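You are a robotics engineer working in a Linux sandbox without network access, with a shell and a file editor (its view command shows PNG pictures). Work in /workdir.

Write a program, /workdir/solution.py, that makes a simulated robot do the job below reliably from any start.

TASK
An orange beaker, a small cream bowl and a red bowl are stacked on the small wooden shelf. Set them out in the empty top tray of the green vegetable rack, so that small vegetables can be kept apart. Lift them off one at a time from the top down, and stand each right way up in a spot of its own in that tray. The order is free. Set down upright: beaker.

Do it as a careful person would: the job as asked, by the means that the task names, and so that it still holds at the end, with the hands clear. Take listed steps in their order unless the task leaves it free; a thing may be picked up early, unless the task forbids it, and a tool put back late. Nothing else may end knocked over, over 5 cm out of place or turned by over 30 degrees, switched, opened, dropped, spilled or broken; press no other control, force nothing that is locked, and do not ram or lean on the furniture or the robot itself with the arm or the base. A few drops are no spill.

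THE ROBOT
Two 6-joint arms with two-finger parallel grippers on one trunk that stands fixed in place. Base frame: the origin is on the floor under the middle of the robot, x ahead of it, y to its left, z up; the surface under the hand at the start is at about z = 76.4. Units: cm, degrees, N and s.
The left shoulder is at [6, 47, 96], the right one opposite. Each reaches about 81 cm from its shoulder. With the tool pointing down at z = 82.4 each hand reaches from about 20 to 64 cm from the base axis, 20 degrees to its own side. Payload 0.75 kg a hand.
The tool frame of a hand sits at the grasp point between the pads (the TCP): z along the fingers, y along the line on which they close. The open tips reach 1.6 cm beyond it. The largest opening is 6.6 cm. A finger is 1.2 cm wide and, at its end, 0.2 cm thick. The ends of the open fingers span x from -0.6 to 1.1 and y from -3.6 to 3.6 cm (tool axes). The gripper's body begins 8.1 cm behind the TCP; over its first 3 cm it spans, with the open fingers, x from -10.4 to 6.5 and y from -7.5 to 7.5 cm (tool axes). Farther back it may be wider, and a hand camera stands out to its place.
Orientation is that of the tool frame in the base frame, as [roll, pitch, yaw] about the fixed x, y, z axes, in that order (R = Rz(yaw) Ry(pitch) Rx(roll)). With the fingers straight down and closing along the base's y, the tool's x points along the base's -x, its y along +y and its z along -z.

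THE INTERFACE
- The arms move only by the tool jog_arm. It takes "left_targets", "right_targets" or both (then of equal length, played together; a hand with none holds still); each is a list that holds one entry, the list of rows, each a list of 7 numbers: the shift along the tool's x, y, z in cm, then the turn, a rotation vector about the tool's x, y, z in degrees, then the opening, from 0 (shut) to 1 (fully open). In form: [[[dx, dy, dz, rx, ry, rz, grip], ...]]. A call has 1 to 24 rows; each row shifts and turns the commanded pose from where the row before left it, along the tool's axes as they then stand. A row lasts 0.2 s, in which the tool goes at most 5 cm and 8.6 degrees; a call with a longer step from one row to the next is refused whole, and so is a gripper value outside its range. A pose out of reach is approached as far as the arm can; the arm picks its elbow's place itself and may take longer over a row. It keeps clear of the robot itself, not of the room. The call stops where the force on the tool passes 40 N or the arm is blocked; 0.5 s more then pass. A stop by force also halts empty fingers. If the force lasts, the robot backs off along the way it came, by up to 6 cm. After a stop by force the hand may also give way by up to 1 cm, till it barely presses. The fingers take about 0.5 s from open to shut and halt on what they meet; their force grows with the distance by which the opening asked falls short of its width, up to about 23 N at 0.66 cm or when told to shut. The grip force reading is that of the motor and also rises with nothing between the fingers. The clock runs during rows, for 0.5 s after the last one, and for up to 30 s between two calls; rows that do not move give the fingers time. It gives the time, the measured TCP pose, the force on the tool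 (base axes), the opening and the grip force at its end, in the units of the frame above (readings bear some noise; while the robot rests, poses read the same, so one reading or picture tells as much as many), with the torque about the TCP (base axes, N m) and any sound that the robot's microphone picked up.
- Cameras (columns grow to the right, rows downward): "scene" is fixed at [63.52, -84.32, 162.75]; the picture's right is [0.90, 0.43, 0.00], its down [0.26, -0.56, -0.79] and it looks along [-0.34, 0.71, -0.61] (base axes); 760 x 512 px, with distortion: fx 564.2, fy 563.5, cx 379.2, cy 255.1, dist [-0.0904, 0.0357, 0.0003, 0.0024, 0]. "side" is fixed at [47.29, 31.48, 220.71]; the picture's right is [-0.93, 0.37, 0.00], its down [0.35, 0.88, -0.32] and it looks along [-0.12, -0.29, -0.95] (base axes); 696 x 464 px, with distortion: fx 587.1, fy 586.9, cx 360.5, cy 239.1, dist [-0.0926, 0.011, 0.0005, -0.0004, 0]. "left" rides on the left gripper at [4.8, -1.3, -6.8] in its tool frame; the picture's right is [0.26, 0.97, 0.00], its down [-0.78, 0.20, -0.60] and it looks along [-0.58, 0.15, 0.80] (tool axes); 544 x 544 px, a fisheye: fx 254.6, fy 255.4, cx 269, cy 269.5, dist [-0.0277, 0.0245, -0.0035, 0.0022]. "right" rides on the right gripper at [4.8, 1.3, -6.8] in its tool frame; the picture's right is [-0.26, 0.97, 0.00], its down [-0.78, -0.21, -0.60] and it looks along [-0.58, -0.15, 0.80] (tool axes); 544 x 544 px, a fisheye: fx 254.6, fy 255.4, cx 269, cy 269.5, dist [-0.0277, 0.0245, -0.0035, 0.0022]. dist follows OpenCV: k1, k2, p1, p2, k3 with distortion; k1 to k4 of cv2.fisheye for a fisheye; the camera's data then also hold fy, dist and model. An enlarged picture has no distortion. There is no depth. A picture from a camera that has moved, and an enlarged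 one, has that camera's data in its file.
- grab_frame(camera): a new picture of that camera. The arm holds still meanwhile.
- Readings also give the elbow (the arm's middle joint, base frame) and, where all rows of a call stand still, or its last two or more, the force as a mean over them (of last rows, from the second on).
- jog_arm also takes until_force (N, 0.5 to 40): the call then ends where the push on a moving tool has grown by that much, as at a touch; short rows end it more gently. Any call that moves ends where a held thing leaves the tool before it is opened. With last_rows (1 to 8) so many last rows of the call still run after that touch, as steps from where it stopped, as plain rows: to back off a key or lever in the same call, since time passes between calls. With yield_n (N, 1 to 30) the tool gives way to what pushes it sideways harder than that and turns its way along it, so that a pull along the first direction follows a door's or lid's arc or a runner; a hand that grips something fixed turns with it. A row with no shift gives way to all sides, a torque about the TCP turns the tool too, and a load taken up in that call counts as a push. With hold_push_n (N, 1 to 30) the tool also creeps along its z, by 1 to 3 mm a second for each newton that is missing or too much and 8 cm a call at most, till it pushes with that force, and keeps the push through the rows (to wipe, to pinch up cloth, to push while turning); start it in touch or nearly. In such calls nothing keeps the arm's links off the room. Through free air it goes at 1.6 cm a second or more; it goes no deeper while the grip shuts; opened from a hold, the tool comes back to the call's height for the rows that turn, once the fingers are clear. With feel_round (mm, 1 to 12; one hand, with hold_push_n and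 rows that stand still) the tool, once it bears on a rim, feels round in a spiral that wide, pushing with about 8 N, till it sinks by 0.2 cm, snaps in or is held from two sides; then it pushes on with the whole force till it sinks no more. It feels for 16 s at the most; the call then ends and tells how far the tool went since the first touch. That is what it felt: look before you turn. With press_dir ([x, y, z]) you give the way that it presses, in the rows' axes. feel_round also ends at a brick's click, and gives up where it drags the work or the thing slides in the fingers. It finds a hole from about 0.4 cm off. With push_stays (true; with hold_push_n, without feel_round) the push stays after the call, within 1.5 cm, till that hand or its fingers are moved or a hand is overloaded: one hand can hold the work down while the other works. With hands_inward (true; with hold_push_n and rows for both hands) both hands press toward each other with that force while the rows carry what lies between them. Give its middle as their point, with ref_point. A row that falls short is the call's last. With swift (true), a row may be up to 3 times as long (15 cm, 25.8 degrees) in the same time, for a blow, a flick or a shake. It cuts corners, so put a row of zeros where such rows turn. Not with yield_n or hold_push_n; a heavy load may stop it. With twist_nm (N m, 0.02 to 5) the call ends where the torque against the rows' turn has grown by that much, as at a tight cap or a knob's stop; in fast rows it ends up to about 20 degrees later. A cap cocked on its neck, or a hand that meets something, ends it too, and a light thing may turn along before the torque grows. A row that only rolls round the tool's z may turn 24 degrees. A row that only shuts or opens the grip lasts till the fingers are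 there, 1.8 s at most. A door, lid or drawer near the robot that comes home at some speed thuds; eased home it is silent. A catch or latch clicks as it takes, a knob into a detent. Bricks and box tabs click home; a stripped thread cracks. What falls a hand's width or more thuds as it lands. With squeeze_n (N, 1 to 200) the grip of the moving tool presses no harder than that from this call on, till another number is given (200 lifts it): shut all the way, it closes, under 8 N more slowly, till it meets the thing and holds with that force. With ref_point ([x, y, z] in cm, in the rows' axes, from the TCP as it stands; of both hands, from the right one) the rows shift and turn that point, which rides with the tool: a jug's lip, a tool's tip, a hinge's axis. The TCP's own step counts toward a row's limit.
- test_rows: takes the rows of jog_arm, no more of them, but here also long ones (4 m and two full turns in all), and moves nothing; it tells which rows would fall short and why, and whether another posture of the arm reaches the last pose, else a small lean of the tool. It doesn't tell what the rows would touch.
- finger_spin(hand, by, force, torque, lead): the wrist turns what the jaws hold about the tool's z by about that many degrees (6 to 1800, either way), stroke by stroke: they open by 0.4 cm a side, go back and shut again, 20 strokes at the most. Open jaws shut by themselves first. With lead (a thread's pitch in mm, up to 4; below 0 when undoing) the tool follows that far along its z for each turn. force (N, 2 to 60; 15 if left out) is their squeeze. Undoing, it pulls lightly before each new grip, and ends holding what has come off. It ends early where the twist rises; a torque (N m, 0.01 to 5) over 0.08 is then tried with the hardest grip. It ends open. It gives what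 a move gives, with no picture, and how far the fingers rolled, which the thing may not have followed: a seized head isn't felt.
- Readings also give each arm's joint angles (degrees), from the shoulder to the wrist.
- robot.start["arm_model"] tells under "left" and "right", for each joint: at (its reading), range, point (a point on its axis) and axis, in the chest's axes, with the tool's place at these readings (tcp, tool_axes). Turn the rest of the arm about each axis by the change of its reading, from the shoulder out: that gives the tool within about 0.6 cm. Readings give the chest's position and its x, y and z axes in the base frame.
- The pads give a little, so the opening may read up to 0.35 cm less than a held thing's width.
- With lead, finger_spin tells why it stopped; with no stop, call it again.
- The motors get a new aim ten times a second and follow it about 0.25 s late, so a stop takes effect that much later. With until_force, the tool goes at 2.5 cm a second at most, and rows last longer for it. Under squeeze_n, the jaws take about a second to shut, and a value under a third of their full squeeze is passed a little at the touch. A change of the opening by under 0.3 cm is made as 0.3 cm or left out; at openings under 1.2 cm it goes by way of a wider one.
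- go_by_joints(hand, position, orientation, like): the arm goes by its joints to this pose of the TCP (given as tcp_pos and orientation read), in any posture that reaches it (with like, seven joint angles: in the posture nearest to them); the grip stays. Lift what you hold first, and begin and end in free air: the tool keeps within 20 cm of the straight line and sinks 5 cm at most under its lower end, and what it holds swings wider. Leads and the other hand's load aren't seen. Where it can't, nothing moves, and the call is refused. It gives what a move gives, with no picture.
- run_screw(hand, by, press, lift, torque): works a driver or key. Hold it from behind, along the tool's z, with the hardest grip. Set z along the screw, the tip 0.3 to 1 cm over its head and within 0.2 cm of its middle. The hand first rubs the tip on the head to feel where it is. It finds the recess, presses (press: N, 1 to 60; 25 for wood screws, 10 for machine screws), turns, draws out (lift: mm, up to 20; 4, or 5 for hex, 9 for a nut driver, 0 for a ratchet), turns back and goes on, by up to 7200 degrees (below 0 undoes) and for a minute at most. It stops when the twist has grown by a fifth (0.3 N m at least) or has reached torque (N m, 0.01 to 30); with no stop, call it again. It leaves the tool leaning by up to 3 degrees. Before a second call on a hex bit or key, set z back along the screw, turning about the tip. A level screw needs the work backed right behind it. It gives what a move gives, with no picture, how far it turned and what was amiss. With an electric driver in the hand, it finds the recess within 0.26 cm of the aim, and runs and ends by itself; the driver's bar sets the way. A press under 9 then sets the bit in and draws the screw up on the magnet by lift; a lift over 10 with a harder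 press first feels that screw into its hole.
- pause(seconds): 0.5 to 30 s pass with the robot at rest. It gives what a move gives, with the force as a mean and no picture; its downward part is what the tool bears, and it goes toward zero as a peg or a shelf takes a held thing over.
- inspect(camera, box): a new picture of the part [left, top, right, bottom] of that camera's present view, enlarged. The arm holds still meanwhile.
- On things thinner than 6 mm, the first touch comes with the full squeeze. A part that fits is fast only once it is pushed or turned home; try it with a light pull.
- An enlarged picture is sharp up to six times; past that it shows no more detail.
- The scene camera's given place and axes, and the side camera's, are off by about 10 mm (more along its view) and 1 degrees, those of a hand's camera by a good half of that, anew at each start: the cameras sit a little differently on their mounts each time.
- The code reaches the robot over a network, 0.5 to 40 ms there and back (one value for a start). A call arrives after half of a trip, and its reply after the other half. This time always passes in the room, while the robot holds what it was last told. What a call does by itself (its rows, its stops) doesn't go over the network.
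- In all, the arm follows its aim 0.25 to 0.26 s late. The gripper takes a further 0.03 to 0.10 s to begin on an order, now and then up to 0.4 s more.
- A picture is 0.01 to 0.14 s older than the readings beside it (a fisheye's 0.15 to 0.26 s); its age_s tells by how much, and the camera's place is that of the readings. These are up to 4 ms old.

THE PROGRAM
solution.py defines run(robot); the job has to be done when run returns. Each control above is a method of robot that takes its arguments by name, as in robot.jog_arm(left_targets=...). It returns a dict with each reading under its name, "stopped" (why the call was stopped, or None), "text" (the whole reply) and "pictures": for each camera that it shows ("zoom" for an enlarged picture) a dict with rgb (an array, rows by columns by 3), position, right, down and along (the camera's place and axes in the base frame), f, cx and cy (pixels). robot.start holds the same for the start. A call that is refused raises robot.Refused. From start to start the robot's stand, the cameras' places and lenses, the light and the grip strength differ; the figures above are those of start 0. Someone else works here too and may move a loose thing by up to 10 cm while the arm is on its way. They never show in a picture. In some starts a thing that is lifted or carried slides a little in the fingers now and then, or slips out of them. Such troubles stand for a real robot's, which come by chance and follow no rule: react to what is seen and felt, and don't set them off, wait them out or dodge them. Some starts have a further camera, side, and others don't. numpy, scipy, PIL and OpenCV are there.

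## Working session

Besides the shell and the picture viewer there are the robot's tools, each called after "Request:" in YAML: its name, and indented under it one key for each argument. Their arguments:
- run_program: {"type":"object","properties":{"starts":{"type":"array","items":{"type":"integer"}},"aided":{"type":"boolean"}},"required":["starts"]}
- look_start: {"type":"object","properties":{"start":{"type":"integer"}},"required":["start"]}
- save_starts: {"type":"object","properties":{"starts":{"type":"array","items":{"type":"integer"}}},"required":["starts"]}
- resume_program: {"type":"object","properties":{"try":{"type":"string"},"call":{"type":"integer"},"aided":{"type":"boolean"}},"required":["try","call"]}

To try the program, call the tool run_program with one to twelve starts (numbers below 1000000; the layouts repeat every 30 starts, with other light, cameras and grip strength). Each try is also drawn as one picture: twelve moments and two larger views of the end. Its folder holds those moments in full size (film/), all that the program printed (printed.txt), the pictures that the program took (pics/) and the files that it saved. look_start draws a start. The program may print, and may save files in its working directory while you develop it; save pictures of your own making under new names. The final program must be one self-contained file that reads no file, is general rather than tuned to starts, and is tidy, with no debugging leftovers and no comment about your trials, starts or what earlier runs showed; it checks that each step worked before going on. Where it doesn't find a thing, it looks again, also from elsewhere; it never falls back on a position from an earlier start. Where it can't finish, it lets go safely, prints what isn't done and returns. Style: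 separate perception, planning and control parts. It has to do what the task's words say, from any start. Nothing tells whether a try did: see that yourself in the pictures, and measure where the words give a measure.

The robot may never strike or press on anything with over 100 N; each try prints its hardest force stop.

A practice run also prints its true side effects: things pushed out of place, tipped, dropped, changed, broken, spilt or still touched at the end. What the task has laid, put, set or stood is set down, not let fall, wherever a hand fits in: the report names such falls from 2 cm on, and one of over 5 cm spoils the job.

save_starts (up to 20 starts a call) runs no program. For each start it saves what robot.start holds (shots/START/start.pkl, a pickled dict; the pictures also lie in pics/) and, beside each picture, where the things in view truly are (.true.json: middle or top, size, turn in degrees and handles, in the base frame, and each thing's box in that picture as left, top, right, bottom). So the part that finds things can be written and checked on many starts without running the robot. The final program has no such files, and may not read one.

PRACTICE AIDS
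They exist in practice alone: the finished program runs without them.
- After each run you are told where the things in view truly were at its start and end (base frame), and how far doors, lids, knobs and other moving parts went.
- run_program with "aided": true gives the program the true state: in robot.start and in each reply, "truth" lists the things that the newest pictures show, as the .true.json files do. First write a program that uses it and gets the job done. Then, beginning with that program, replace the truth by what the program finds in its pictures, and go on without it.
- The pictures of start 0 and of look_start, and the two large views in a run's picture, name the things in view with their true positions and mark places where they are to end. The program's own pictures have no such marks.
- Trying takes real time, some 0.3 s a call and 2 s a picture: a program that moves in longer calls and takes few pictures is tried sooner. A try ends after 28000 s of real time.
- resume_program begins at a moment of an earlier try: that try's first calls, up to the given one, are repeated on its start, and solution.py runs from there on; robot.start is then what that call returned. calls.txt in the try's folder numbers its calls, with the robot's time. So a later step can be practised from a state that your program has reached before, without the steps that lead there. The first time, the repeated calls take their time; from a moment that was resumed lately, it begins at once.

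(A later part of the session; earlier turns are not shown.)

```bash
cd /workdir && cat src/00_head.py src/10_perception.py
```

```text
"""Unstack a beaker and two bowls from a shelf and stand them apart in the top tray of a rack.

Lengths are in cm and positions in the robot's base frame unless a name says otherwise.
"""
from copy import copy
from dataclasses import dataclass, replace
from itertools import product

import cv2
import numpy as np
from scipy.spatial.transform import Rotation

UP = np.array([0.0, 0.0, 1.0])
HANDS = ("left", "right")


# ======================================================================================
# What is known beforehand: the make of the things and of the hand
# ======================================================================================

@dataclass(frozen=True)
class Ware:
    """A round, open vessel. Colour features are weights on R, G and B."""
    name: str
    radius: float        # to the middle of the rim's band
    half_band: float     # half the width of that band
    height: float
    stack_height: float  # of its rim over the shelf, as it stands in the stack
    foot_radius: float
    flare: float         # degrees between the wall under the rim and the axis
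    bite: float          # how far under the rim the fingertips hold it
    inner_edge: tuple    # the feature that rises from the inside to the rim
    outer_edge: tuple    # the feature that rises from the outside to the rim


BEAKER = Ware("beaker", 3.52, 0.08, 10.0, 11.4, 2.85, 4.0, 2.0, (2.2, 0, 0), (3.0, -1.6, -0.7))
CREAM = Ware("cream bowl", 5.83, 0.11, 5.6, 6.2, 3.2, 12.0, 1.8, (4.5, 3.5, -7.6), (2.4, 0.6, -1.6))
RED = Ware("red bowl", 7.25, 0.11, 6.1, 6.1, 4.0, 12.0, 2.0, (1.5, -2.5, -0.5), (2.5, -2.5, 0))
TOP_DOWN = (BEAKER, CREAM, RED)

TRAY_HALF = np.array([27.2, 14.2])   # half the length and width of the walls' top
TRAY_WALL = 6.6                      # height of the walls over the tray's floor
TRAY_SIDE = 1.2                      # how much farther in their foot lies
TRAY_POST = 11.0                     # height of the corner posts over it
WORK_HEIGHT = 76.4                   # rough height of the surface in front of the robot

CLUTTER = ((9.5, 10.0, 18.0), (15.0, 7.0, 37.0))    # behind the stack the hand keeps out from so far on, up to so high

SHOULDERS = {"left": np.array([6.0, 47.0, 96.0]), "right": np.array([6.0, -47.0, 96.0])}
UPPER_ARM, FOREARM, WRIST_TO_TCP = (5.95, 30.0), 30.0, 19.98
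JOINT_RANGES = np.array([[-170, 170], [-100, 66], [27, 170], [-168, 168], [12, 122], [-168, 168]])
JOINT_PLAY = np.array([0.1, 0.9, 0.35, 0.1, 0.2, 0.05])    # degrees by which friction holds each joint back
ROBOT_PLATE = (20.0, 85.0)           # its front and its top
WARE_SIDE = {"left": 1, "right": -1}     # the side, along the tool's y, toward which the hand's camera looks

CAMERA_PLACES = {"left": (4.8, -1.3, -6.8), "right": (4.8, 1.3, -6.8)}

FULL_GAP = 6.6
PINCH_GAP = 2.2
TIGHT_GAP = 1.35
EMPTY_GAP = 0.12
FREE_RISE = 3.0
ROUNDS = 8
LOOK_RISE = 6.5
HOMES = (-18.0, -3.0, 15.0)          # spots along the tray toward the shelf, in the order of TOP_DOWN
TIP_Z = 1.63                         # the fingertips, in the tool's axes
TIP_X = (-0.05, 0.92)
TIP_THICKNESS = 0.23
EDGE_SLOPES = (-0.36, 0.20)          # widening of a finger along x, per cm back from its tip
PAD_SLOPE, BACK_SLOPE = 0.10, 0.44   # the same for its inner and outer face, along y


# ======================================================================================
# Geometry
# ======================================================================================

def unit(v):
    v = np.asarray(v, float)
    return v / np.linalg.norm(v, axis=-1, keepdims=True)


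def ramp(x, low, high):
    """0 up to low, 1 from high on, linear between."""
    return np.clip((x - low) / (high - low), 0.0, 1.0)


def turn(vector):
    """Matrix of a rotation vector in radians."""
    return Rotation.from_rotvec(vector).as_matrix()


def turn_vector(matrix):
    return Rotation.from_matrix(matrix).as_rotvec()


def turn_between(a, b):
    """The least rotation that takes direction a to direction b."""
    axis = np.cross(a, b)
    size = np.linalg.norm(axis)
    return np.eye(3) if size < 1e-9 else turn(axis / size * np.arctan2(size, a @ b))


def angle_between(a, b):
    return float(np.degrees(np.arccos(np.clip(unit(a) @ unit(b), -1.0, 1.0))))


def heading(degrees):
    return np.array([np.cos(np.radians(degrees)), np.sin(np.radians(degrees)), 0.0])


def bearing(v):
    return float(np.degrees(np.arctan2(v[1], v[0])))


def wrapped(degrees):
    return (degrees + 180.0) % 360.0 - 180.0


def flat(v):
    return np.array([v[0], v[1], 0.0])


def spokes(normal, count):
    """Unit vectors all round a normal; (..., 3) gives (..., count, 3)."""
    normal = np.asarray(normal, float)
    helper = np.where(np.abs(normal[..., 1:2]) < 0.9, [0.0, 1.0, 0.0], [0.0, 0.0, 1.0])
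    u = unit(np.cross(helper, normal))
    v = np.cross(normal, u)
    angles = np.linspace(0, 2 * np.pi, count, endpoint=False)[:, None]
    return np.cos(angles) * u[..., None, :] + np.sin(angles) * v[..., None, :]


@dataclass(frozen=True)
class Pose:
    pos: np.ndarray
    rot: np.ndarray

    def apply(self, points):
        return np.asarray(points, float) @ self.rot.T + self.pos

    def local(self, points):
        return (np.asarray(points, float) - self.pos) @ self.rot

    def __matmul__(self, other):
        return Pose(self.apply(other.pos), self.rot @ other.rot)

    def inverse(self):
        return Pose(-self.rot.T @ self.pos, self.rot.T)

    def shifted(self, by):
        return Pose(self.pos + by, self.rot)

    def turned(self, matrix, about=None):
        """Turned in the base's axes about a point (its own origin if none is given)."""
        about = self.pos if about is None else about
        return Pose(about + matrix @ (self.pos - about), matrix @ self.rot)

    def toward(self, other, part):
        swing = turn_vector(self.rot.T @ other.rot)
        return Pose(self.pos + part * (other.pos - self.pos), self.rot @ turn(part * swing))

    def distance(self, other):
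        """(cm, degrees) to another pose."""
        return (float(np.linalg.norm(other.pos - self.pos)),
                float(np.degrees(np.linalg.norm(turn_vector(self.rot.T @ other.rot)))))


def axes_from(z, y):
    z = unit(z)
    y = unit(y - z * (y @ z))
    return np.column_stack([np.cross(y, z), y, z])


@dataclass(frozen=True)
class Rim:
    """A ware's pose: the middle of its rim and its axis, which points out of the opening."""
    ware: Ware
    centre: np.ndarray
    axis: np.ndarray
    support: float = 0.0    # share of the rim in sight that shows a rim
    extent: float = 0.0     # share of the whole rim that does

    @property
    def tilt(self):
        return angle_between(self.axis, UP)

    @property
    def foot(self):
        return self.centre - self.ware.height * self.axis

    def moved(self, pose):
        return replace(self, centre=pose.apply(self.centre), axis=pose.rot @ self.axis)


def ware_points(rim):
    """Points round a ware's rim, belly and foot, in the axes in which the rim is given."""
    ware, ring = rim.ware, spokes(rim.axis, 16)
    levels = ((0.0, ware.radius + ware.half_band), (0.65, (2 * ware.radius + ware.foot_radius) / 3), (1.0, ware.foot_radius))
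    return np.concatenate([rim.centre - depth * ware.height * rim.axis + radius * ring for depth, radius in levels])


@dataclass(frozen=True)
class Tray:
    """The tray's pose: origin in the middle of its floor, x along its length, z up."""
    pose: Pose

    @property
    def floor(self):
        return float(self.pose.pos[2])

    def margin(self, point):
        """How far a point lies inside the walls, seen from above."""
        return np.min(TRAY_HALF - np.abs(self.pose.local(point)[..., :2]), axis=-1)


# ======================================================================================
# Perception
# ======================================================================================

def camera_pose(picture):
    axes = np.column_stack([picture[key] for key in ("right", "down", "along")])
    return Pose(np.array(picture["position"], float), Rotation.from_matrix(axes).as_matrix())


def white_gains(rgb):
    """Factors on R, G and B that make a picture's light, nearly grey parts grey."""
    colours = rgb[::4, ::4].reshape(-1, 3) + 15.0
    hues = np.log(colours[(colours.min(axis=1) > 90) & (colours.max(axis=1) < 262)])
    hues -= hues.mean(axis=1, keepdims=True)
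    cast = np.zeros(3)
    for tolerance in (0.25, 0.12, 0.08):
        greys = hues[np.linalg.norm(hues - cast, axis=1) < tolerance]
        cast = np.median(greys, axis=0) if len(greys) > 200 else cast
    return np.exp(-cast).astype(np.float32)


class View:
    """A picture with its camera: projection, rays and colours."""

    def __init__(self, picture, gains=None):
        self.rgb = picture["rgb"]
        gains = white_gains(self.rgb) if gains is None else gains
        self.smooth = cv2.GaussianBlur((self.rgb.astype(np.float32) + 15) * gains, (0, 0), 0.6)
        self.pose = camera_pose(picture)
        self.focal = np.array([picture["f"], picture.get("fy", picture["f"])], float)
        self.middle = np.array([picture["cx"], picture["cy"]], float)
        self.model = picture.get("model")
        self.dist = picture.get("dist")
        self.clear = np.zeros(self.rgb.shape[:2], np.uint8)
        self.clear[2:-2, 2:-2] = 1
        if self.model == "fisheye":
            rows, columns = np.indices(self.clear.shape)
            reach = np.hypot(columns - self.middle[0], rows - self.middle[1])
            self.clear[reach > 1.08 * self.focal[0]] = 0

    def _bend(self, r2):
        if self.model == "fisheye":
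            k = self.dist
            return 1 + r2 * (k[0] + r2 * (k[1] + r2 * (k[2] + r2 * k[3])))
        if self.model == "radial":
            r2 = np.minimum(r2, 1.0)
            return 1 + r2 * (self.dist[0] + r2 * (self.dist[1] + r2 * self.dist[4]))
        return np.ones_like(r2)

    def project(self, points, pose=None):
        local = (pose or self.pose).local(points)
        xy, z = local[..., :2], local[..., 2:]
        if self.model == "fisheye":
            off = np.linalg.norm(xy, axis=-1, keepdims=True) + 1e-9
            xy = xy * np.minimum(np.arctan2(off, z), 1.7) / off
        else:
            xy = xy / np.maximum(z, 1e-3)
        return xy * self._bend(np.sum(xy ** 2, axis=-1, keepdims=True)) * self.focal + self.middle

    def rays(self, pixels):
        bent = (np.asarray(pixels, float) - self.middle) / self.focal
        xy = bent
        for _ in range(6):
            xy = bent / self._bend(np.sum(xy ** 2, axis=-1, keepdims=True))
        off = np.linalg.norm(xy, axis=-1, keepdims=True) + 1e-9
        angle = off if self.model == "fisheye" else np.arctan(off)
        return np.concatenate([xy / off * np.sin(angle), np.cos(angle)], axis=-1) @ self.pose.rot.T

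    def colours(self, pixels):
        """R, G and B at any array of pixel positions."""
        listed = np.clip(pixels, -10, 1e4).reshape(-1, 2).astype(np.float32)
        padded = np.concatenate([listed, np.zeros((-len(listed) % 512, 2), np.float32)])
        values = cv2.remap(self.smooth, padded.reshape(-1, 512, 2), None, cv2.INTER_LINEAR,
                           borderMode=cv2.BORDER_REPLICATE)
        return values.reshape(-1, 3)[:len(listed)].reshape(*pixels.shape[:-1], 3)

    def shows(self, pixels):
        """Whether pixel positions lie in the picture and are not hidden."""
        rows, columns = self.clear.shape
        u = np.clip(np.rint(pixels[..., 0]), 0, columns - 1).astype(int)
        v = np.clip(np.rint(pixels[..., 1]), 0, rows - 1).astype(int)
        return self.clear[v, u] > 0

    def hide(self, points):
        """Marks what lies behind the convex hull of some points as hidden."""
        points = points[self.pose.local(points)[:, 2] > 0.1]
        if len(points) >= 3:
            hull = cv2.convexHull(np.clip(self.project(points), -2e4, 2e4).astype(np.int32))
            cv2.fillConvexPoly(self.clear, hull, 0)
            cv2.polylines(self.clear, [hull], True, 0, 5)


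def red_over_green(colours):
    return np.log(colours[..., 0] / colours[..., 1])


def green_over_blue(colours):
    return np.log(colours[..., 1] / colours[..., 2])


def rim_coloured(ware, colours):
    """From 0 to 1: how well colours suit a ware's rim."""
    a, b = red_over_green(colours), green_over_blue(colours)
    if ware is BEAKER:
        return ramp(a, 0.15, 0.28) * ramp(b, 0.12, 0.25)
    if ware is CREAM:
        return ramp(a, -0.25, -0.12) * (1 - ramp(a, 0.2, 0.3)) * (1 - ramp(b, 0.5, 0.7)) * (1 - ramp(a - b, 0.0, 0.08))
    return ramp(a, 0.1, 0.2) * ramp(a - b, -0.05, 0.05)


def lining_coloured(ware, colours):
    """The same for its inside, which is orange in the beaker and white in the bowls."""
    a, b = red_over_green(colours), green_over_blue(colours)
    if ware is BEAKER:
        return ramp(a, 0.2, 0.3) * ramp(b, 0.15, 0.3)
    return ramp(a, -0.25, -0.15) * (1 - ramp(a, 0.25, 0.4)) * (1 - ramp(b, 0.3, 0.45))


def greenness(colours):
    return ramp(-red_over_green(colours), 0.2, 0.4) * ramp(green_over_blue(colours), 0.0, 0.12)


def across(pixels, beside):
    """Unit normals of a line in the picture, given points on it and points a little further along it."""
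    along = unit(beside - pixels + 1e-9)
    return np.stack([along[..., 1], -along[..., 0]], axis=-1)


def best_offsets(pixels, normals, reach, evidence):
    """Slides points along their normals to where evidence(points, normals) is highest."""
    offsets = np.linspace(-reach, reach, int(min(8 * reach, 60)) + 1)
    scores = evidence(pixels[:, None] + offsets[:, None] * normals[:, None], normals[:, None])
    best = (scores - 1e-3 * np.abs(offsets)).argmax(axis=1)
    return pixels + offsets[best, None] * normals, scores.max(axis=1)


def fit_edges(predict, start, spread, found, normals, weights, scale):
    """Robust Gauss-Newton fit of parameters (prior: 0 +- spread) to edge points in a picture."""
    x = np.array(start, float)
    for _ in range(4):
        pixels = predict(x)
        errors = np.sum((pixels - found) * normals, axis=1)
        slopes = np.stack([np.sum((predict(x + 1e-4 * step) - pixels) * normals, axis=1) / 1e-4
                           for step in np.eye(len(x))], axis=1)
        w = weights / (1 + (errors / scale) ** 2)
        x -= np.linalg.solve(slopes.T @ (slopes * w[:, None]) + np.diag(spread ** -2.0),
                             slopes.T @ (errors * w) + x / spread ** 2)
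    return x, np.sum((predict(x) - found) * normals, axis=1)


# ---- The hand camera's place on its mount, from the outline of the fingers -------------

def finger_point(side, gap, back, edge, outer):
    """A point on one of a finger's long edges, so far back from its tip (tool axes)."""
    y = TIP_THICKNESS + BACK_SLOPE * back if outer else PAD_SLOPE * back
    return np.array([TIP_X[edge] + EDGE_SLOPES[edge] * back, side * (gap / 2 + y), TIP_Z - back])


def finger_hull(side, gap):
    wedge = [finger_point(side, gap, back, edge, outer)
             for back in np.linspace(0, 5.5, 12) for edge in (0, 1) for outer in (False, True)]
    return np.array(wedge)


def finger_root(side, gap):
    return np.array([[x, side * (gap / 2 + y), z] for x in np.linspace(-2.6, 3.0, 5)
                     for y in (0.55, 1.6, 2.7) for z in (-3.7, -5.0, -7.5)])


def finger_outline(gap):
    """Points on the fingers' outline as the hand camera sees it, with the way that it runs."""
    points, ways = [], []
    for side in (-1, 1):
        lines = [((0, 1, True), (3.0, 1, True), 14), ((0, 0, False), (0, 1, False), 4),
                 ((4.5, 0, False), (0, 0, False), 14)]
        for first, last, count in lines:
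            a, b = finger_point(side, gap, *first), finger_point(side, gap, *last)
            points += [a + part * (b - a) for part in np.arange(1, count + 1) / (count + 1)]
            ways += [side * unit(b - a)] * count
    return np.array(points), np.array(ways)


def fit_camera_mount(view, nominal, gap):
    """The camera's pose in the tool's axes, and the share of the fingers' outline that agrees with it."""
    points, ways = finger_outline(gap)

    def mount(x):
        return Pose(nominal.pos + x[:3], turn(x[3:]) @ nominal.rot)

    def light(pixels):
        return view.colours(pixels).max(axis=-1)

    def normals_for(pose):
        return across(view.project(points, pose), view.project(points + 0.01 * ways, pose))

    steps = np.arange(-2.1, 2.11, 0.15)
    shifts = np.stack(np.meshgrid(steps, steps[5:-5], steps), axis=-1).reshape(-1, 1, 3)
    pixels, normals = view.project(points[::2] - shifts, nominal), normals_for(nominal)[::2]
    contrast = np.log(light(pixels + 3.5 * normals) / light(pixels - 3.5 * normals))
    x = np.r_[shifts[np.clip(contrast, -0.3, 0.6).mean(axis=1).argmax(), 0], 0, 0, 0]
    spread = np.r_[np.full(3, 0.8), np.radians(np.full(3, 0.4))]
    for reach in (6, 3, 2):
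        normals = normals_for(mount(x))
        found, strength = best_offsets(view.project(points, mount(x)), normals, reach,
                                       lambda p, n: light(p + 0.7 * n) - light(p - 0.7 * n))
        x, errors = fit_edges(lambda x: view.project(points, mount(x)), x, spread, found, normals,
                              ramp(strength, 3, 10), reach / 3)
    return mount(x), float(np.mean((np.abs(errors) < 1) & (strength > 4)))


# ---- Rims ---------------------------------------------------------------------------------

def rim_evidence(view, ware, pixels, normals, half, slack=0.0):
    """How much the picture looks like the ware's rim at some pixels; normals point outward."""
    band, step = view.colours(pixels), 0.75 + 0.2 * half + slack

    def rise(side, feature):
        change = view.colours(pixels + side * (half - step) * normals) - view.colours(pixels + side * (half + step) * normals)
        return np.tanh(change @ np.array(feature, np.float32) / band.max(axis=-1))

    lining = view.colours(pixels - (half + step + 1.0) * normals)
    suits = lining_coloured(ware, lining) * (0.4 + 0.6 * rim_coloured(ware, band))
    return suits * (rise(-1, ware.inner_edge) + rise(1, ware.outer_edge))


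def rim_in_picture(view, ware, centre, axis, count):
    """Pixels round a rim, their outward normals and the band's half width there."""
    ring = spokes(axis, count)
    pixels = view.project(centre[..., None, :] + ware.radius * ring)
    normals = across(np.roll(pixels, 1, axis=-2), np.roll(pixels, -1, axis=-2))
    outer = view.project(centre[..., None, :] + (ware.radius + ware.half_band) * ring)
    half = np.sum((outer - pixels) * normals, axis=-1, keepdims=True)
    return pixels, normals * np.where(half < 0, -1, 1), np.maximum(np.abs(half), 0.8)


def refine_rim(view, guess, axis_spread=8.0, reaches=(6, 3, 2), axis_prior=None):
    """Fits a rim to the picture from a guess. axis_spread (degrees) ties its axis to axis_prior."""
    ware, count = guess.ware, 120
    prior = guess.axis if axis_prior is None else axis_prior
    tilts, level_ring = spokes(prior, 4)[:2], spokes(prior, count)
    spread = np.r_[np.full(3, 10.0), np.full(2, np.radians(axis_spread))]

    def predict(x):
        return view.project(guess.centre + x[:3] + ware.radius * level_ring @ turn(x[3:] @ tilts).T)

    x = np.r_[0, 0, 0, tilts @ turn_vector(turn_between(prior, guess.axis))]
    for reach in reaches:
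        ring = level_ring @ turn(x[3:] @ tilts).T
        pixels = predict(x)
        normals = across(np.roll(pixels, 1, axis=0), np.roll(pixels, -1, axis=0))
        outer = view.project(guess.centre + x[:3] + (ware.radius + ware.half_band) * ring)
        half = np.sum((outer - pixels) * normals, axis=1, keepdims=True)
        normals, half = normals * np.where(half < 0, -1, 1), np.maximum(np.abs(half), 0.8)[:, None]
        found, strength = best_offsets(pixels, normals, reach, lambda p, n: rim_evidence(view, ware, p, n, half))
        in_sight = view.shows(pixels)
        x, errors = fit_edges(predict, x, spread, found, normals,
                              in_sight * ramp(strength, 0.12, 0.45), max(reach / 3, 0.7))
    agrees = in_sight & (np.abs(errors) < np.maximum(1.0, 0.5 * half.ravel())) & (strength > 0.2)
    coloured = rim_coloured(ware, view.colours(found - 0.5 * normals))[agrees].sum() / max(agrees.sum(), 1)
    centre, axis = guess.centre + x[:3], turn(x[3:] @ tilts) @ prior
    looked_into = ramp(unit(view.pose.pos - centre) @ axis, 0.15, 0.25)
    support = agrees.sum() / max(in_sight.sum(), 1) * ramp(coloured, 0.1, 0.35) * looked_into
    return Rim(ware, centre, axis, float(support), float(agrees.mean()))


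def rim_pixels(view, ware):
    """Pixels that could lie on the ware's rim, with the outward direction at each."""
    pixels, outward = [], []
    for feature, sign in ((ware.inner_edge, 1), (ware.outer_edge, -1)):
        image = view.smooth @ np.array(feature, np.float32)
        dx, dy = (100 * cv2.Sobel(image, cv2.CV_32F, *order) / view.smooth.max(axis=-1) for order in ((1, 0), (0, 1)))
        edges = cv2.Canny(dx.astype(np.int16), dy.astype(np.int16), 60, 130, L2gradient=True)
        v, u = np.nonzero((edges > 0) & (view.clear > 0))
        rising = unit(np.stack([dx[v, u], dy[v, u]], axis=1) + 1e-9)
        pixels.append(np.stack([u, v], axis=1) + rising)
        outward.append(sign * rising)
    pixels, outward = np.concatenate(pixels), np.concatenate(outward)
    if len(pixels) == 0:
        return pixels, outward
    keep = rim_evidence(view, ware, pixels, outward, 1.0) * rim_coloured(ware, view.colours(pixels)) > 0.25
    return pixels[keep], outward[keep]


def propose_rims(view, ware, pixels, outward, axis, plausible, rng, trials=60000):
    """Middles of rims with a given axis that run through three of the pixels, the way they face."""
    u, v = spokes(axis, 4)[:2]

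    def on_plane(points):
        rays = view.rays(points)
        depth = np.maximum(-rays @ axis, 0.05)
        return (rays @ u + 1j * (rays @ v)) / depth

    points = on_plane(pixels)
    facing = on_plane(pixels + outward) - points
    along = on_plane(pixels + outward[:, ::-1] * [1, -1]) - points
    normal = 1j * along / np.abs(along)
    normal *= np.sign((normal.conj() * facing).real)

    def fits(index, middle):
        spoke = points[index] - middle
        return (normal[index].conj() * spoke).real > 0.95 * np.abs(spoke)

    i, j = rng.integers(len(points), size=(2, trials))
    chord = points[j] - points[i]
    spread = normal[j] - normal[i]
    keep = (np.abs(spread) > 0.5) & ((chord.conj() * spread).real > 0.97 * np.abs(chord) * np.abs(spread))
    i, j = np.repeat(i[keep], 40), np.repeat(j[keep], 40)
    k = rng.integers(len(points), size=len(i))
    a, b = points[j] - points[i], points[k] - points[i]
    area = (a.conj() * b).imag
    keep = np.abs(area) > 0.2 * np.abs(a) * np.abs(b)
    i, j, k, a, b, area = i[keep], j[keep], k[keep], a[keep], b[keep], area[keep]
    middle = points[i] + (np.abs(a) ** 2 * b - np.abs(b) ** 2 * a) / (2j * area)
    keep = fits(i, middle) & fits(j, middle) & fits(k, middle)
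    middle, size = middle[keep], np.abs(points[i] - middle)[keep]
    ways = middle.real[:, None] * u + middle.imag[:, None] * v - axis
    centres = view.pose.pos + ways * (ware.radius / size)[:, None]
    return centres[plausible(centres)][:1500]


def find_rim(view, ware, axes, plausible, axis_spread=8.0):
    """The best rim of a ware with its axis near one of those given and a plausible middle, or None."""
    pixels, outward = rim_pixels(view, ware)
    if len(pixels) < 30:
        return None
    rng = np.random.default_rng(0)
    proposals = []
    for axis in axes:
        centres = propose_rims(view, ware, pixels, outward, axis, plausible, rng)
        if len(centres):
            ring, normals, half = rim_in_picture(view, ware, centres, axis, 40)
            scores = (rim_evidence(view, ware, ring, normals, half, 0.4) * view.shows(ring)).clip(0, 0.8).mean(axis=1)
            proposals += [(scores[n], Rim(ware, centres[n], axis)) for n in np.argsort(-scores)[:150]]
    tried, fitted = [], []
    for _, guess in sorted(proposals, key=lambda entry: -entry[0]):
        if len(tried) < 6 and all(np.linalg.norm(guess.centre - other) > 1.0 for other in tried):
            tried.append(guess.centre)
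            fitted.append(refine_rim(view, guess, axis_spread, (8, 5, 3, 2)))
    fitted = [rim for rim in fitted if plausible(rim.centre)]
    return max(fitted, key=lambda rim: rim.extent * rim.support, default=None)



def within(point, reach, rise):
    """A test for places no farther than reach from a point sideways, nor than rise in height."""
    return lambda places: (np.linalg.norm((places - point)[..., :2], axis=-1) < reach) & (np.abs((places - point)[..., 2]) < rise)


def standing_in(tray, ware):
    """The same for the rim of a ware that stands on the tray's floor."""
    return lambda places: (tray.margin(places) > ware.radius - 2) & (np.abs(places[..., 2] - tray.floor - ware.height) < 3)


def convincing(rim):
    return rim is not None and rim.support > 0.6 and rim.extent > 0.22


def sight_rim(view, guess, plausible, axis_spread=6.0):
    """A ware's rim at a plausible place, first looked for where it is expected; None if there is none."""
    rims = [refine_rim(view, guess, axis_spread, (10, 6, 3, 2))]
    if rims[0].support < 0.85 or not convincing(rims[0]) or not plausible(rims[0].centre):
        rims.append(find_rim(view, guess.ware, [guess.axis], plausible, axis_spread))
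    rims = [rim for rim in rims if convincing(rim) and plausible(rim.centre)]
    return max(rims, key=lambda rim: rim.support ** 2 * rim.extent, default=None)


def sight_stack(view, wares, foot):
    """The rims of some wares, from the top down, near the foot of a stack. Those under a ware may be hidden by it."""
    rims = []
    for ware in wares:
        expected = foot + ware.stack_height * UP
        rim = sight_rim(view, Rim(ware, expected, UP), within(expected, 25.0, 6.0))
        if rim:
            view.hide(ware_points(rim))
            rims.append(rim)
        elif rims:
            rims.append(Rim(ware, rims[-1].centre + (ware.stack_height - rims[-1].ware.stack_height) * UP, UP))
    return rims


def pinch_point(held):
    """Where a rim, given in the tool's axes, passes between the fingers."""
    ring = held.centre + held.ware.radius * spokes(held.axis, 180)
    return ring[np.argmin(np.hypot(ring[:, 0] - np.mean(TIP_X), ring[:, 1]) + 0.1 * np.abs(ring[:, 2]))]


def between_fingers(held, gap=0.0):
    _, y, z = pinch_point(held)
    return abs(y) < max(0.9, gap / 2 + 0.3) and -3.0 < z < TIP_Z
```

```bash
cd /workdir && cat src/12_tray.py src/20_planning.py
```

```text
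# ---- The tray -----------------------------------------------------------------------------

def tray_outline(step=0.8, corner=3.0):
    """Points along the walls' top in the tray's axes, with the outward direction at each."""
    points, outward = [], []
    for along in (0, 1):
        for side in (-1, 1):
            for place in np.arange(corner - TRAY_HALF[along], TRAY_HALF[along] - corner, step):
                out = side * np.eye(3)[1 - along]
                points.append(place * np.eye(3)[along] + TRAY_HALF[1 - along] * out + TRAY_WALL * UP)
                outward.append(out)
    return np.array(points), np.array(outward)


def propose_tray(views):
    """A rough pose of the tray: the best match of its rectangle to the green that is seen from above."""
    xs, ys = np.meshgrid(np.arange(0.0, 90.0), np.arange(-100.0, 100.0), indexing="ij")
    plane = np.stack([xs, ys, np.full(xs.shape, WORK_HEIGHT + TRAY_WALL)], axis=-1)
    votes = np.zeros(xs.shape, np.float32)
    for view in views:
        pixels = view.project(plane)
        votes += view.shows(pixels) * (2 * greenness(view.colours(pixels)) - 1)
    offsets = np.stack(np.meshgrid(np.arange(-36, 37), np.arange(-36, 37), [0], indexing="ij"), axis=-1)[:, :, 0]
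    best_score, best = 300.0, None
    for yaw in range(0, 180, 3):
        rot = turn(np.radians(yaw) * UP)
        margin = Tray(Pose(np.zeros(3), rot)).margin(offsets)
        scores = cv2.filter2D(votes, -1, np.where(margin > 0, 1.0, -1.0 * (margin > -4)), borderType=cv2.BORDER_CONSTANT)
        index = np.unravel_index(scores.argmax(), scores.shape)
        if scores[index] > best_score:
            best_score, best = scores[index], Tray(Pose(plane[index] - TRAY_WALL * UP, rot))
    return best


def refine_tray(view, guess, pivot, spread=3.0, reaches=(60, 40, 24, 12, 6, 3, 2)):
    """Fits the walls' outline. The picture's lean about a pivot is fitted too, since the tray is level.

    Returns the tray, the rotation that levels the view, and the length of outline that agrees.
    """
    points, outward = tray_outline()
    inside = np.sum((points - guess.pose.local(view.pose.pos)) * outward, axis=1) > 0.5
    points, outward = points[inside], outward[inside]
    spreads = np.r_[spread, spread, 0.6, np.radians([2 * spread, 3.0, 3.0])]

    def tray_pose(x):
        return guess.pose.turned(turn(x[3] * UP)).shifted(x[:3])

    def predict(x, places=points):
        return view.project(tray_pose(x).apply(places), view.pose.turned(turn([x[4], x[5], 0.0]), pivot))

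    def green_ends(pixels, normals):
        return sum(greenness(view.colours(pixels - step * normals)) - greenness(view.colours(pixels + step * normals))
                   for step in (1.0, 2.5)) / 2

    x = np.zeros(6)
    for reach in reaches:
        pixels = predict(x)
        normals = across(pixels, predict(x, points + 0.05 * np.cross(UP, outward)))
        normals *= np.sign(np.sum((predict(x, points + 0.05 * outward) - pixels) * normals, axis=1, keepdims=True))
        found, strength = best_offsets(pixels, normals, reach, green_ends)
        in_sight = view.shows(found + 3 * normals) & view.shows(found - 3 * normals)
        x, errors = fit_edges(predict, x, spreads, found, normals,
                              0.2 * in_sight * ramp(strength, 0.3, 0.6), max(reach / 3, 1.0))
    agrees = in_sight & (np.abs(errors) < 2) & (strength > 0.4)
    return Tray(tray_pose(x)), turn([x[4], x[5], 0.0]), 0.8 * float(agrees.sum())

# ======================================================================================
# Planning
# ======================================================================================

class Trouble(Exception):
    """A step could not be done as planned."""


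# ---- The arm ------------------------------------------------------------------------------

def joints_for(hand, pos, rot):
    """Waist, shoulder, elbow and the three wrist angles (degrees) for any array of tool poses."""
    wrist = pos - WRIST_TO_TCP * rot[..., 2] - SHOULDERS[hand]
    span = np.linalg.norm(wrist, axis=-1)
    slope = np.arccos(wrist[..., 2] / span)
    upper = np.hypot(*UPPER_ARM)

    def corner(beside, opposite):
        return np.arccos(np.clip((beside ** 2 + span ** 2 - opposite ** 2) / (2 * beside * span), -1, 1))

    waist = np.arctan2(wrist[..., 1], wrist[..., 0])
    shoulder = slope - corner(upper, FOREARM) - np.arctan2(*UPPER_ARM)
    forearm = slope + corner(FOREARM, upper)
    frame = Rotation.from_euler("ZY", np.stack([waist, forearm], axis=-1).reshape(-1, 2)).as_matrix()
    rest = frame.reshape(*waist.shape, 3, 3).swapaxes(-1, -2) @ rot
    return np.degrees(np.stack([waist, shoulder, forearm - shoulder, np.arctan2(rest[..., 1, 2], rest[..., 0, 2]),
                                np.arccos(np.clip(rest[..., 2, 2], -1, 1)),
                                np.arctan2(rest[..., 2, 1], -rest[..., 2, 0])], axis=-1))


def pose_for(hand, joints):
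    waist, shoulder, elbow = joints[:3]
    upper = Rotation.from_euler("ZY", [waist, shoulder], degrees=True)
    forearm = Rotation.from_euler("ZY", [waist, shoulder + elbow], degrees=True)
    tool = forearm * Rotation.from_euler("ZYZ", joints[3:], degrees=True)
    wrist = SHOULDERS[hand] + upper.apply([UPPER_ARM[0], 0, UPPER_ARM[1]]) + forearm.apply(FOREARM * UP)
    return Pose(wrist + tool.apply(WRIST_TO_TCP * UP), tool.as_matrix())


def joint_margin(joints):
    """Degrees to the nearest end of a joint's working range; below 0 for a pose out of reach."""
    return np.minimum(joints - JOINT_RANGES[:, 0], JOINT_RANGES[:, 1] - joints).min(axis=-1)


# ---- What may be touched on the way ---------------------------------------------------------

def finger_balls(gap):
    """Balls (x, y, z, radius) in the tool's axes along the fingers."""
    return np.array([[*finger_point(side, gap, back, edge, True), 0.0]
                     for side in (-1, 1) for back in (0.0, 1.5, 3.0, 4.5) for edge in (0, 1)])


def body_balls(hand, gap):
    """The same for the rest of the hand: finger roots, rail, cameras and wrist."""
    roots = [[x, side * (gap / 2 + 1.6), z, 1.4] for x in (-1.5, 1.9) for side in (-1, 1) for z in (-4.9, -6.8)]
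    rail = [[x, y, -9.6, 2.0] for x in (-1.0, 1.0) for y in (-6.0, -3.0, 0.0, 3.0, 6.0)]
    cameras = [[5.3, -1.3 * WARE_SIDE[hand], -7.4, 2.2], [-8.0, -1.0, -11.5, 3.6], [-8.0, 1.0, -11.5, 3.6]]
    wrist = [[0.0, 0.0, z, 4.5] for z in (-13.5, -17.0, -21.0)]
    return np.array(roots + rail + cameras + wrist)


def placed(balls, pos, rot):
    """Balls given in the tool's axes, at any array of tool poses."""
    centres = balls[:, :3] @ rot.swapaxes(-1, -2) + pos[..., None, :]
    return np.concatenate([centres, np.broadcast_to(balls[:, 3:], (*centres.shape[:-1], 1))], axis=-1)


def outside(beside, above):
    """Distance from a solid, given how far a point lies beside it and above it."""
    return np.hypot(np.maximum(beside, 0), np.maximum(above, 0)) + np.minimum(np.maximum(beside, above), 0)


class Scene:
    """Where the tray, the shelf and the wares were last seen."""

    def __init__(self, tray):
        self.tray = tray
        self.rims = {}
        self.stack_foot = None
        self.balls = np.zeros((0, 4))

    def with_balls(self, balls):
        """The same scene with further things in the way."""
        scene = copy(self)
        scene.balls = balls
        return scene

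    def note(self, ware, rim):
        """Takes over a new sighting of a ware, or forgets it if there is none."""
        if rim is None:
            self.rims.pop(ware, None)
        else:
            self.rims[ware] = rim

    def in_tray(self, rim):
        return self.tray.margin(rim.centre) > 0 and rim.centre[2] < self.tray.floor + 14

    def nested(self, rim):
        """The wares that share a stack with a rim, its own included."""
        return {rim.ware} | {other.ware for other in self.rims.values()
                             if np.linalg.norm(flat(other.centre - rim.centre)) < max(other.ware.radius, rim.ware.radius)}

    def move_tray(self, tray):
        """Takes over a new sighting of the tray; what stands in it goes along."""
        change = tray.pose @ self.tray.pose.inverse()
        self.rims = {ware: rim.moved(change) if self.in_tray(rim) else rim for ware, rim in self.rims.items()}
        self.tray = tray

    @property
    def shelf_end(self):
        """The horizontal direction along the tray toward the end at which the shelf stands."""
        along = self.tray.pose.rot[:, 0]
        return along * np.sign(along @ (self.stack_foot - self.tray.pose.pos))

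    def clearance(self, balls, ignore=(), supports=True):
        """The least distance of balls (..., n, 4) from everything; supports are the tray's floor and the shelf."""
        points, z = balls[..., :3], balls[..., 2]
        local = self.tray.pose.local(points)
        margin = self.tray.margin(points)
        back = self.tray.pose.rot[:, 1] * np.sign(self.tray.pose.rot[0, 1])
        distances = [outside(np.abs(margin - TRAY_SIDE / 2) - TRAY_SIDE / 2, local[..., 2] - TRAY_WALL),
                     outside(np.linalg.norm(np.abs(local[..., :2]) - TRAY_HALF, axis=-1) - 2.5, local[..., 2] - TRAY_POST),
                     TRAY_HALF[1] - (points - self.tray.pose.pos) @ back,
                     outside(points[..., 0] - ROBOT_PLATE[0], z - ROBOT_PLATE[1])]
        if supports:
            distances.append(local[..., 2])
        if self.stack_foot is not None:
            offset = points - self.stack_foot
            beyond = offset @ self.shelf_end
            past_tray = (points - self.tray.pose.pos) @ self.shelf_end - TRAY_HALF[0]
            behind = offset @ back
            distances += [outside(np.maximum(room - beyond, -front - behind), offset[..., 2] - height)
                          for room, front, height in CLUTTER]
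            distances.append(outside(CLUTTER[0][0] - behind, -beyond - 2))
            if supports:
                distances.append(outside(np.maximum(5 - past_tray, -14 - behind), offset[..., 2]))
        for ware, rim in self.rims.items():
            if ware not in ignore:
                distances.append(outside(np.linalg.norm((points - rim.centre)[..., :2], axis=-1) - ware.radius - ware.half_band,
                                         z - rim.centre[2] - ware.radius * np.sin(np.radians(rim.tilt))))
        for ball in self.balls:
            distances.append(np.linalg.norm(points - ball[:3], axis=-1) - ball[3])
        return (np.min(distances, axis=0) - balls[..., 3]).min(axis=-1)


# ---- Grips and spots ------------------------------------------------------------------------

@dataclass(frozen=True)
class Grip:
    """A pinch on a ware's wall: where round the rim, and how far the hand leans along the wall (degrees)."""
    hand: str
    azimuth: float
    lean: float

    def pose(self, rim, rise=0.0, inward=0.0):
        """The tool's pose in the pinch, or drawn back up the wall, or off it toward the ware's middle."""
        ware = rim.ware
        flare, lean = np.radians([ware.flare, self.lean])
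        along = unit(np.cross(rim.axis, heading(self.azimuth)))
        out = np.cross(along, rim.axis)
        up_wall = np.cos(flare) * rim.axis + np.sin(flare) * out
        into = np.cross(up_wall, along)
        rot = axes_from(-np.cos(lean) * up_wall - np.sin(lean) * along, WARE_SIDE[self.hand] * into)
        pads = rim.centre + ware.radius * out + (rise - ware.bite / 2) * up_wall + inward * into
        return Pose(pads - rot @ [np.mean(TIP_X), 0.0, TIP_Z - ware.bite / 2 / np.cos(lean)], rot)


@dataclass(frozen=True)
class Placing:
    """Where a held ware is to stand, and the tool's orientation there."""
    spot: Rim
    rot: np.ndarray
    score: float

    def pose(self, held):
        """The tool's pose that stands a ware, whose rim is given in the tool's axes, upright on the spot."""
        rot = turn_between(self.rot @ held.axis, UP) @ self.rot
        return Pose(self.spot.centre - rot @ held.centre, rot)


def way_in(hand, rim):
    """From a spot in the tray to the place over the walls from which a ware is lowered to it."""
    inward = unit(flat(SHOULDERS[hand]) - rim.centre * [1, 1, 0])
    return (TRAY_WALL + 2.0) * UP + (rim.ware.radius - rim.ware.foot_radius) * inward


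def lift_for(scene, rim):
    """How far a ware has to rise to come free of what it stands on or in."""
    under = [scene.rims[ware].centre[2] + 2.0 for ware in scene.nested(rim) if ware is not rim.ware]
    ground = scene.tray.floor if scene.tray.margin(rim.centre) > 0 else scene.stack_foot[2]
    return max(under + [ground + FREE_RISE]) - rim.foot[2]


def pose_quality(scene, hand, places, rot, away, ware, among):
    """How good, up to 1, it is to hold a ware with the tool at some places and on its way from them.

    The fingers may go among some wares. At 0 or below a place won't do.
    """
    pos = places + np.array([0.0, 0.3, 0.6, 1.0])[:, None, None] * away
    quality = np.minimum(joint_margin(joints_for(hand, pos, rot)).min(axis=0) / 8, 1.0)
    pos = pos[:, quality > 0]
    room = np.minimum(scene.clearance(placed(finger_balls(PINCH_GAP), pos, rot), among),
                      scene.clearance(placed(body_balls(hand, PINCH_GAP), pos, rot), {ware}))
    quality[quality > 0] = np.minimum(quality[quality > 0], (room.min(axis=0) - 0.3) / 2.2)
    return quality


def room_at(scene, ware, spots):
    """The gap between a ware and the tray's walls or the other wares, with its middle at some spots."""
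    room = scene.tray.margin(spots) - TRAY_SIDE - ware.radius
    for other in scene.rims.values():
        if other.ware is not ware and scene.in_tray(other):
            apart = np.linalg.norm((spots - other.centre)[..., :2], axis=-1)
            room = np.minimum(room, apart - ware.radius - other.ware.radius - 2.0)
    return room


def well_placed(scene, ware):
    """Whether a ware stands upright on the tray's floor, apart from the others."""
    rim = scene.rims.get(ware)
    return (rim is not None and scene.in_tray(rim) and rim.tilt < 12 and rim.foot[2] < scene.tray.floor + 2.0
            and room_at(scene, ware, rim.centre) > -1.2)


def home_of(scene, ware):
    """Where a ware should end: the first to come goes farthest from the shelf."""
    return scene.tray.pose.pos + HOMES[TOP_DOWN.index(ware)] * scene.shelf_end + ware.height * UP


def plan_take(scene, hand, rim, lean, failed):
    """The best grip with a given lean on a ware where it stands, and its quality; grips that failed count less."""
    away = max(lift_for(scene, rim), LOOK_RISE) * UP
    options = []
    for azimuth in range(0, 360, 15):
        grip = Grip(hand, azimuth, lean)
        pose = grip.pose(rim)
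        joints = joints_for(hand, pose.pos, pose.rot)
        ease = min(joint_margin(joints), 40) / 400 - abs(joints[5]) / 3000
        doubt = 0.6 ** sum(other.hand == hand and abs(wrapped(other.azimuth - azimuth)) < 25 for other in failed)
        quality = pose_quality(scene, hand, pose.pos[None], pose.rot, away, rim.ware, scene.nested(rim))[0]
        overlook = ramp(unit(pose.apply(CAMERA_PLACES[hand]) - rim.centre) @ rim.axis, 0.2, 0.4)
        options.append((doubt * min(quality, overlook), ease, grip))
    quality, _, grip = max(options, key=lambda option: option[0] + option[1])
    return grip, quality


def plan_put(scene, hand, rot, held):
    """The best spot for a held ware and its turn there, from the tool's orientation now; None if there is none."""
    ware = held.ware
    grid = np.stack(np.meshgrid(np.arange(-24, 24.1, 1.5), np.arange(-10.5, 10.6, 1.5), [ware.height]), axis=-1)
    spots = scene.tray.pose.apply(grid.reshape(-1, 3))
    spots = spots[room_at(scene, ware, spots) > 1.0]
    if len(spots) == 0:
        return None
    roomy = room_at(scene, ware, spots) / 3.0
    astray = np.linalg.norm(spots - home_of(scene, ware), axis=1)
    away = way_in(hand, Rim(ware, spots, UP))
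    upright = turn_between(rot @ held.axis, UP) @ rot
    best = None
    for yaw in range(-180, 180, 15):
        rot = turn(np.radians(yaw) * UP) @ upright
        quality = np.minimum(pose_quality(scene, hand, spots - rot @ held.centre, rot, away, ware, {ware}), roomy)
        score = quality - 0.03 * np.minimum(astray, 8.0) - 0.002 * astray - abs(yaw) / 1500
        score[quality <= 0] = -np.inf
        if np.isfinite(score.max()) and (best is None or score.max() > best.score):
            best = Placing(Rim(ware, spots[score.argmax()], UP), rot, score.max())
    return best


def plan_grip(scene, rim, failed):
    """The grip that serves best to bring a ware to its spot in the tray, or toward it."""
    best, best_score = None, -np.inf
    for lean in sorted(range(-40, 41, 10), key=abs):
        for hand in HANDS:
            grip, quality = plan_take(scene, hand, rim, lean, failed)
            credit = quality - 2.8 / rim.ware.radius * (lean / 40) ** 2
            if quality > 0 and credit + 0.95 > best_score:
                pose = grip.pose(rim)
                placing = plan_put(scene, hand, pose.rot, rim.moved(pose.inverse()))
                if placing and placing.score + credit > best_score:
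                    best, best_score = grip, placing.score + credit
    if best is None:
        raise Trouble(f"no hand can bring the {rim.ware.name} to a free spot")
    return best


def next_ware(scene, movable):
    """The ware to move next, or None. A movable one that stands where the next has to come in is moved on first."""
    waiting = [ware for ware in TOP_DOWN if ware in scene.rims and not well_placed(scene, ware)]
    if not waiting:
        return None
    untidy = [ware for ware in waiting if scene.in_tray(scene.rims[ware])]
    in_the_way = [ware for ware in movable if well_placed(scene, ware)
                  and (scene.rims[ware].centre - home_of(scene, ware)) @ scene.shelf_end > 8]
    return (untidy + in_the_way + waiting)[0]


# ---- Viewpoints and routes ------------------------------------------------------------------

def hand_balls(hand, gap):
    return np.concatenate([finger_balls(gap), body_balls(hand, gap)])


def rest_pose(hand):
    """Tool down, high over the robot's own plate."""
    side = np.sign(SHOULDERS[hand][1])
    return pose_for(hand, np.array([-62.0 * side, -20.0, 92.0, 0.0, 108.0, 0.0]))


def survey_pose(tray):
    """From where a hand's camera sees the whole tray past the open fingers."""
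    return Pose(tray.pose.pos + [-1.0, 0.0, 33.0], axes_from([0.12, 0.0, -1.0], heading(90)))


def shelf_guesses(tray):
    """Where the foot of the stack may be: off either end of the rack, the one nearer the robot first."""
    ends = [tray.pose.pos + side * (TRAY_HALF[0] + 15) * tray.pose.rot[:, 0] + [-3.0, 0.0, 10.0] for side in (1, -1)]
    return sorted(ends, key=lambda end: abs(end[1]))


def viewpoints(scene, hand, target, distance, present):
    """A few unlike poses, reachable and free, that point the tool at a target; the handiest first."""
    options = []
    for lean in (0, 15, 30, 45):
        for side in (0, -50, 50) if lean else (0,):
            back = np.cos(np.radians(lean)) * UP + np.sin(np.radians(lean)) * heading(bearing(SHOULDERS[hand] - target) + side)
            for roll in range(0, 360, 30):
                pose = Pose(target + distance * back, axes_from(-back, heading(roll)))
                joints = joints_for(hand, pose.pos, pose.rot)
                if joint_margin(joints) > 3 and scene.clearance(placed(hand_balls(hand, FULL_GAP), pose.pos, pose.rot)) > 3:
                    options.append((lean + abs(side) / 10 + present.distance(pose)[1] / 6, pose))
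    chosen = []
    for _, pose in sorted(options, key=lambda option: option[0]):
        if all(pose.distance(other)[1] > 50 for other in chosen):
            chosen.append(pose)
    return chosen[:3]


def glide(start, goal, step, point=np.zeros(3), detour=np.zeros(3), long_way=False):
    """Poses from start to goal. A point of the tool goes straight or by a detour; the tool turns about the vertical."""
    x, y, z, w = Rotation.from_matrix(goal.rot @ start.rot.T).as_quat()
    yaw = np.radians(wrapped(np.degrees(2 * np.arctan2(z, w))))
    yaw -= long_way * np.copysign(2 * np.pi, yaw)
    lean = turn_vector(start.rot.T @ turn(-yaw * UP) @ goal.rot)
    first, last = start.apply(point), goal.apply(point)
    swing = abs(yaw) + np.linalg.norm(lean)
    length = np.linalg.norm(last - first) + 2.5 * np.linalg.norm(detour) + np.linalg.norm(point) * swing
    count = int(np.ceil(max(length / step, np.degrees(swing) / (2.0 * step), 1)))
    poses = []
    for part in np.arange(1, count + 1) / count:
        rot = turn(part * yaw * UP) @ start.rot @ turn(part * lean)
        aside = detour * min(1.0, 4 * part, 4 * (1 - part))
        poses.append(Pose(first + part * (last - first) + aside - rot @ point, rot))
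    return poses


def plan_route(scene, hand, start, goal, gap, step, held=None):
    """Poses along the freest of several ways to a goal; held is a ware's rim in the tool's axes."""
    balls = hand_balls(hand, gap)
    if held:
        balls = np.concatenate([balls, np.pad(ware_points(held), ((0, 0), (0, 1)))])
    point = held.centre if held else np.zeros(3)
    inward = unit(flat(SHOULDERS[hand] - (start.pos + goal.pos) / 2))
    options = []
    for long_way, pull, rise in product((False, True), (0.0, 4.0, 9.0), (0.0, 2.0, 4.0, 7.0, 10.0, 14.0, 19.0)):
        poses = glide(start, goal, step, point, rise * UP + pull * inward, long_way)
        pos, rot = np.array([p.pos for p in [start] + poses]), np.array([p.rot for p in [start] + poses])
        joints = joints_for(hand, pos, rot)
        if joint_margin(joints[1:]).min() < -4 or np.abs(np.diff(joints, axis=0)).max() > 60:
            continue
        room = scene.clearance(placed(balls, pos, rot), {held.ware} if held else ())
        if room.min() > min(0.5, room[0] - 0.2, room[-1] - 0.2):
            options.append((min(room.min(), 2.0 if held else 4.0) - 0.04 * rise - 0.1 * pull - long_way, poses))
    if not options:
        raise Trouble(f"the {hand} hand has no free way")
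    return max(options, key=lambda option: option[0])[1]
```

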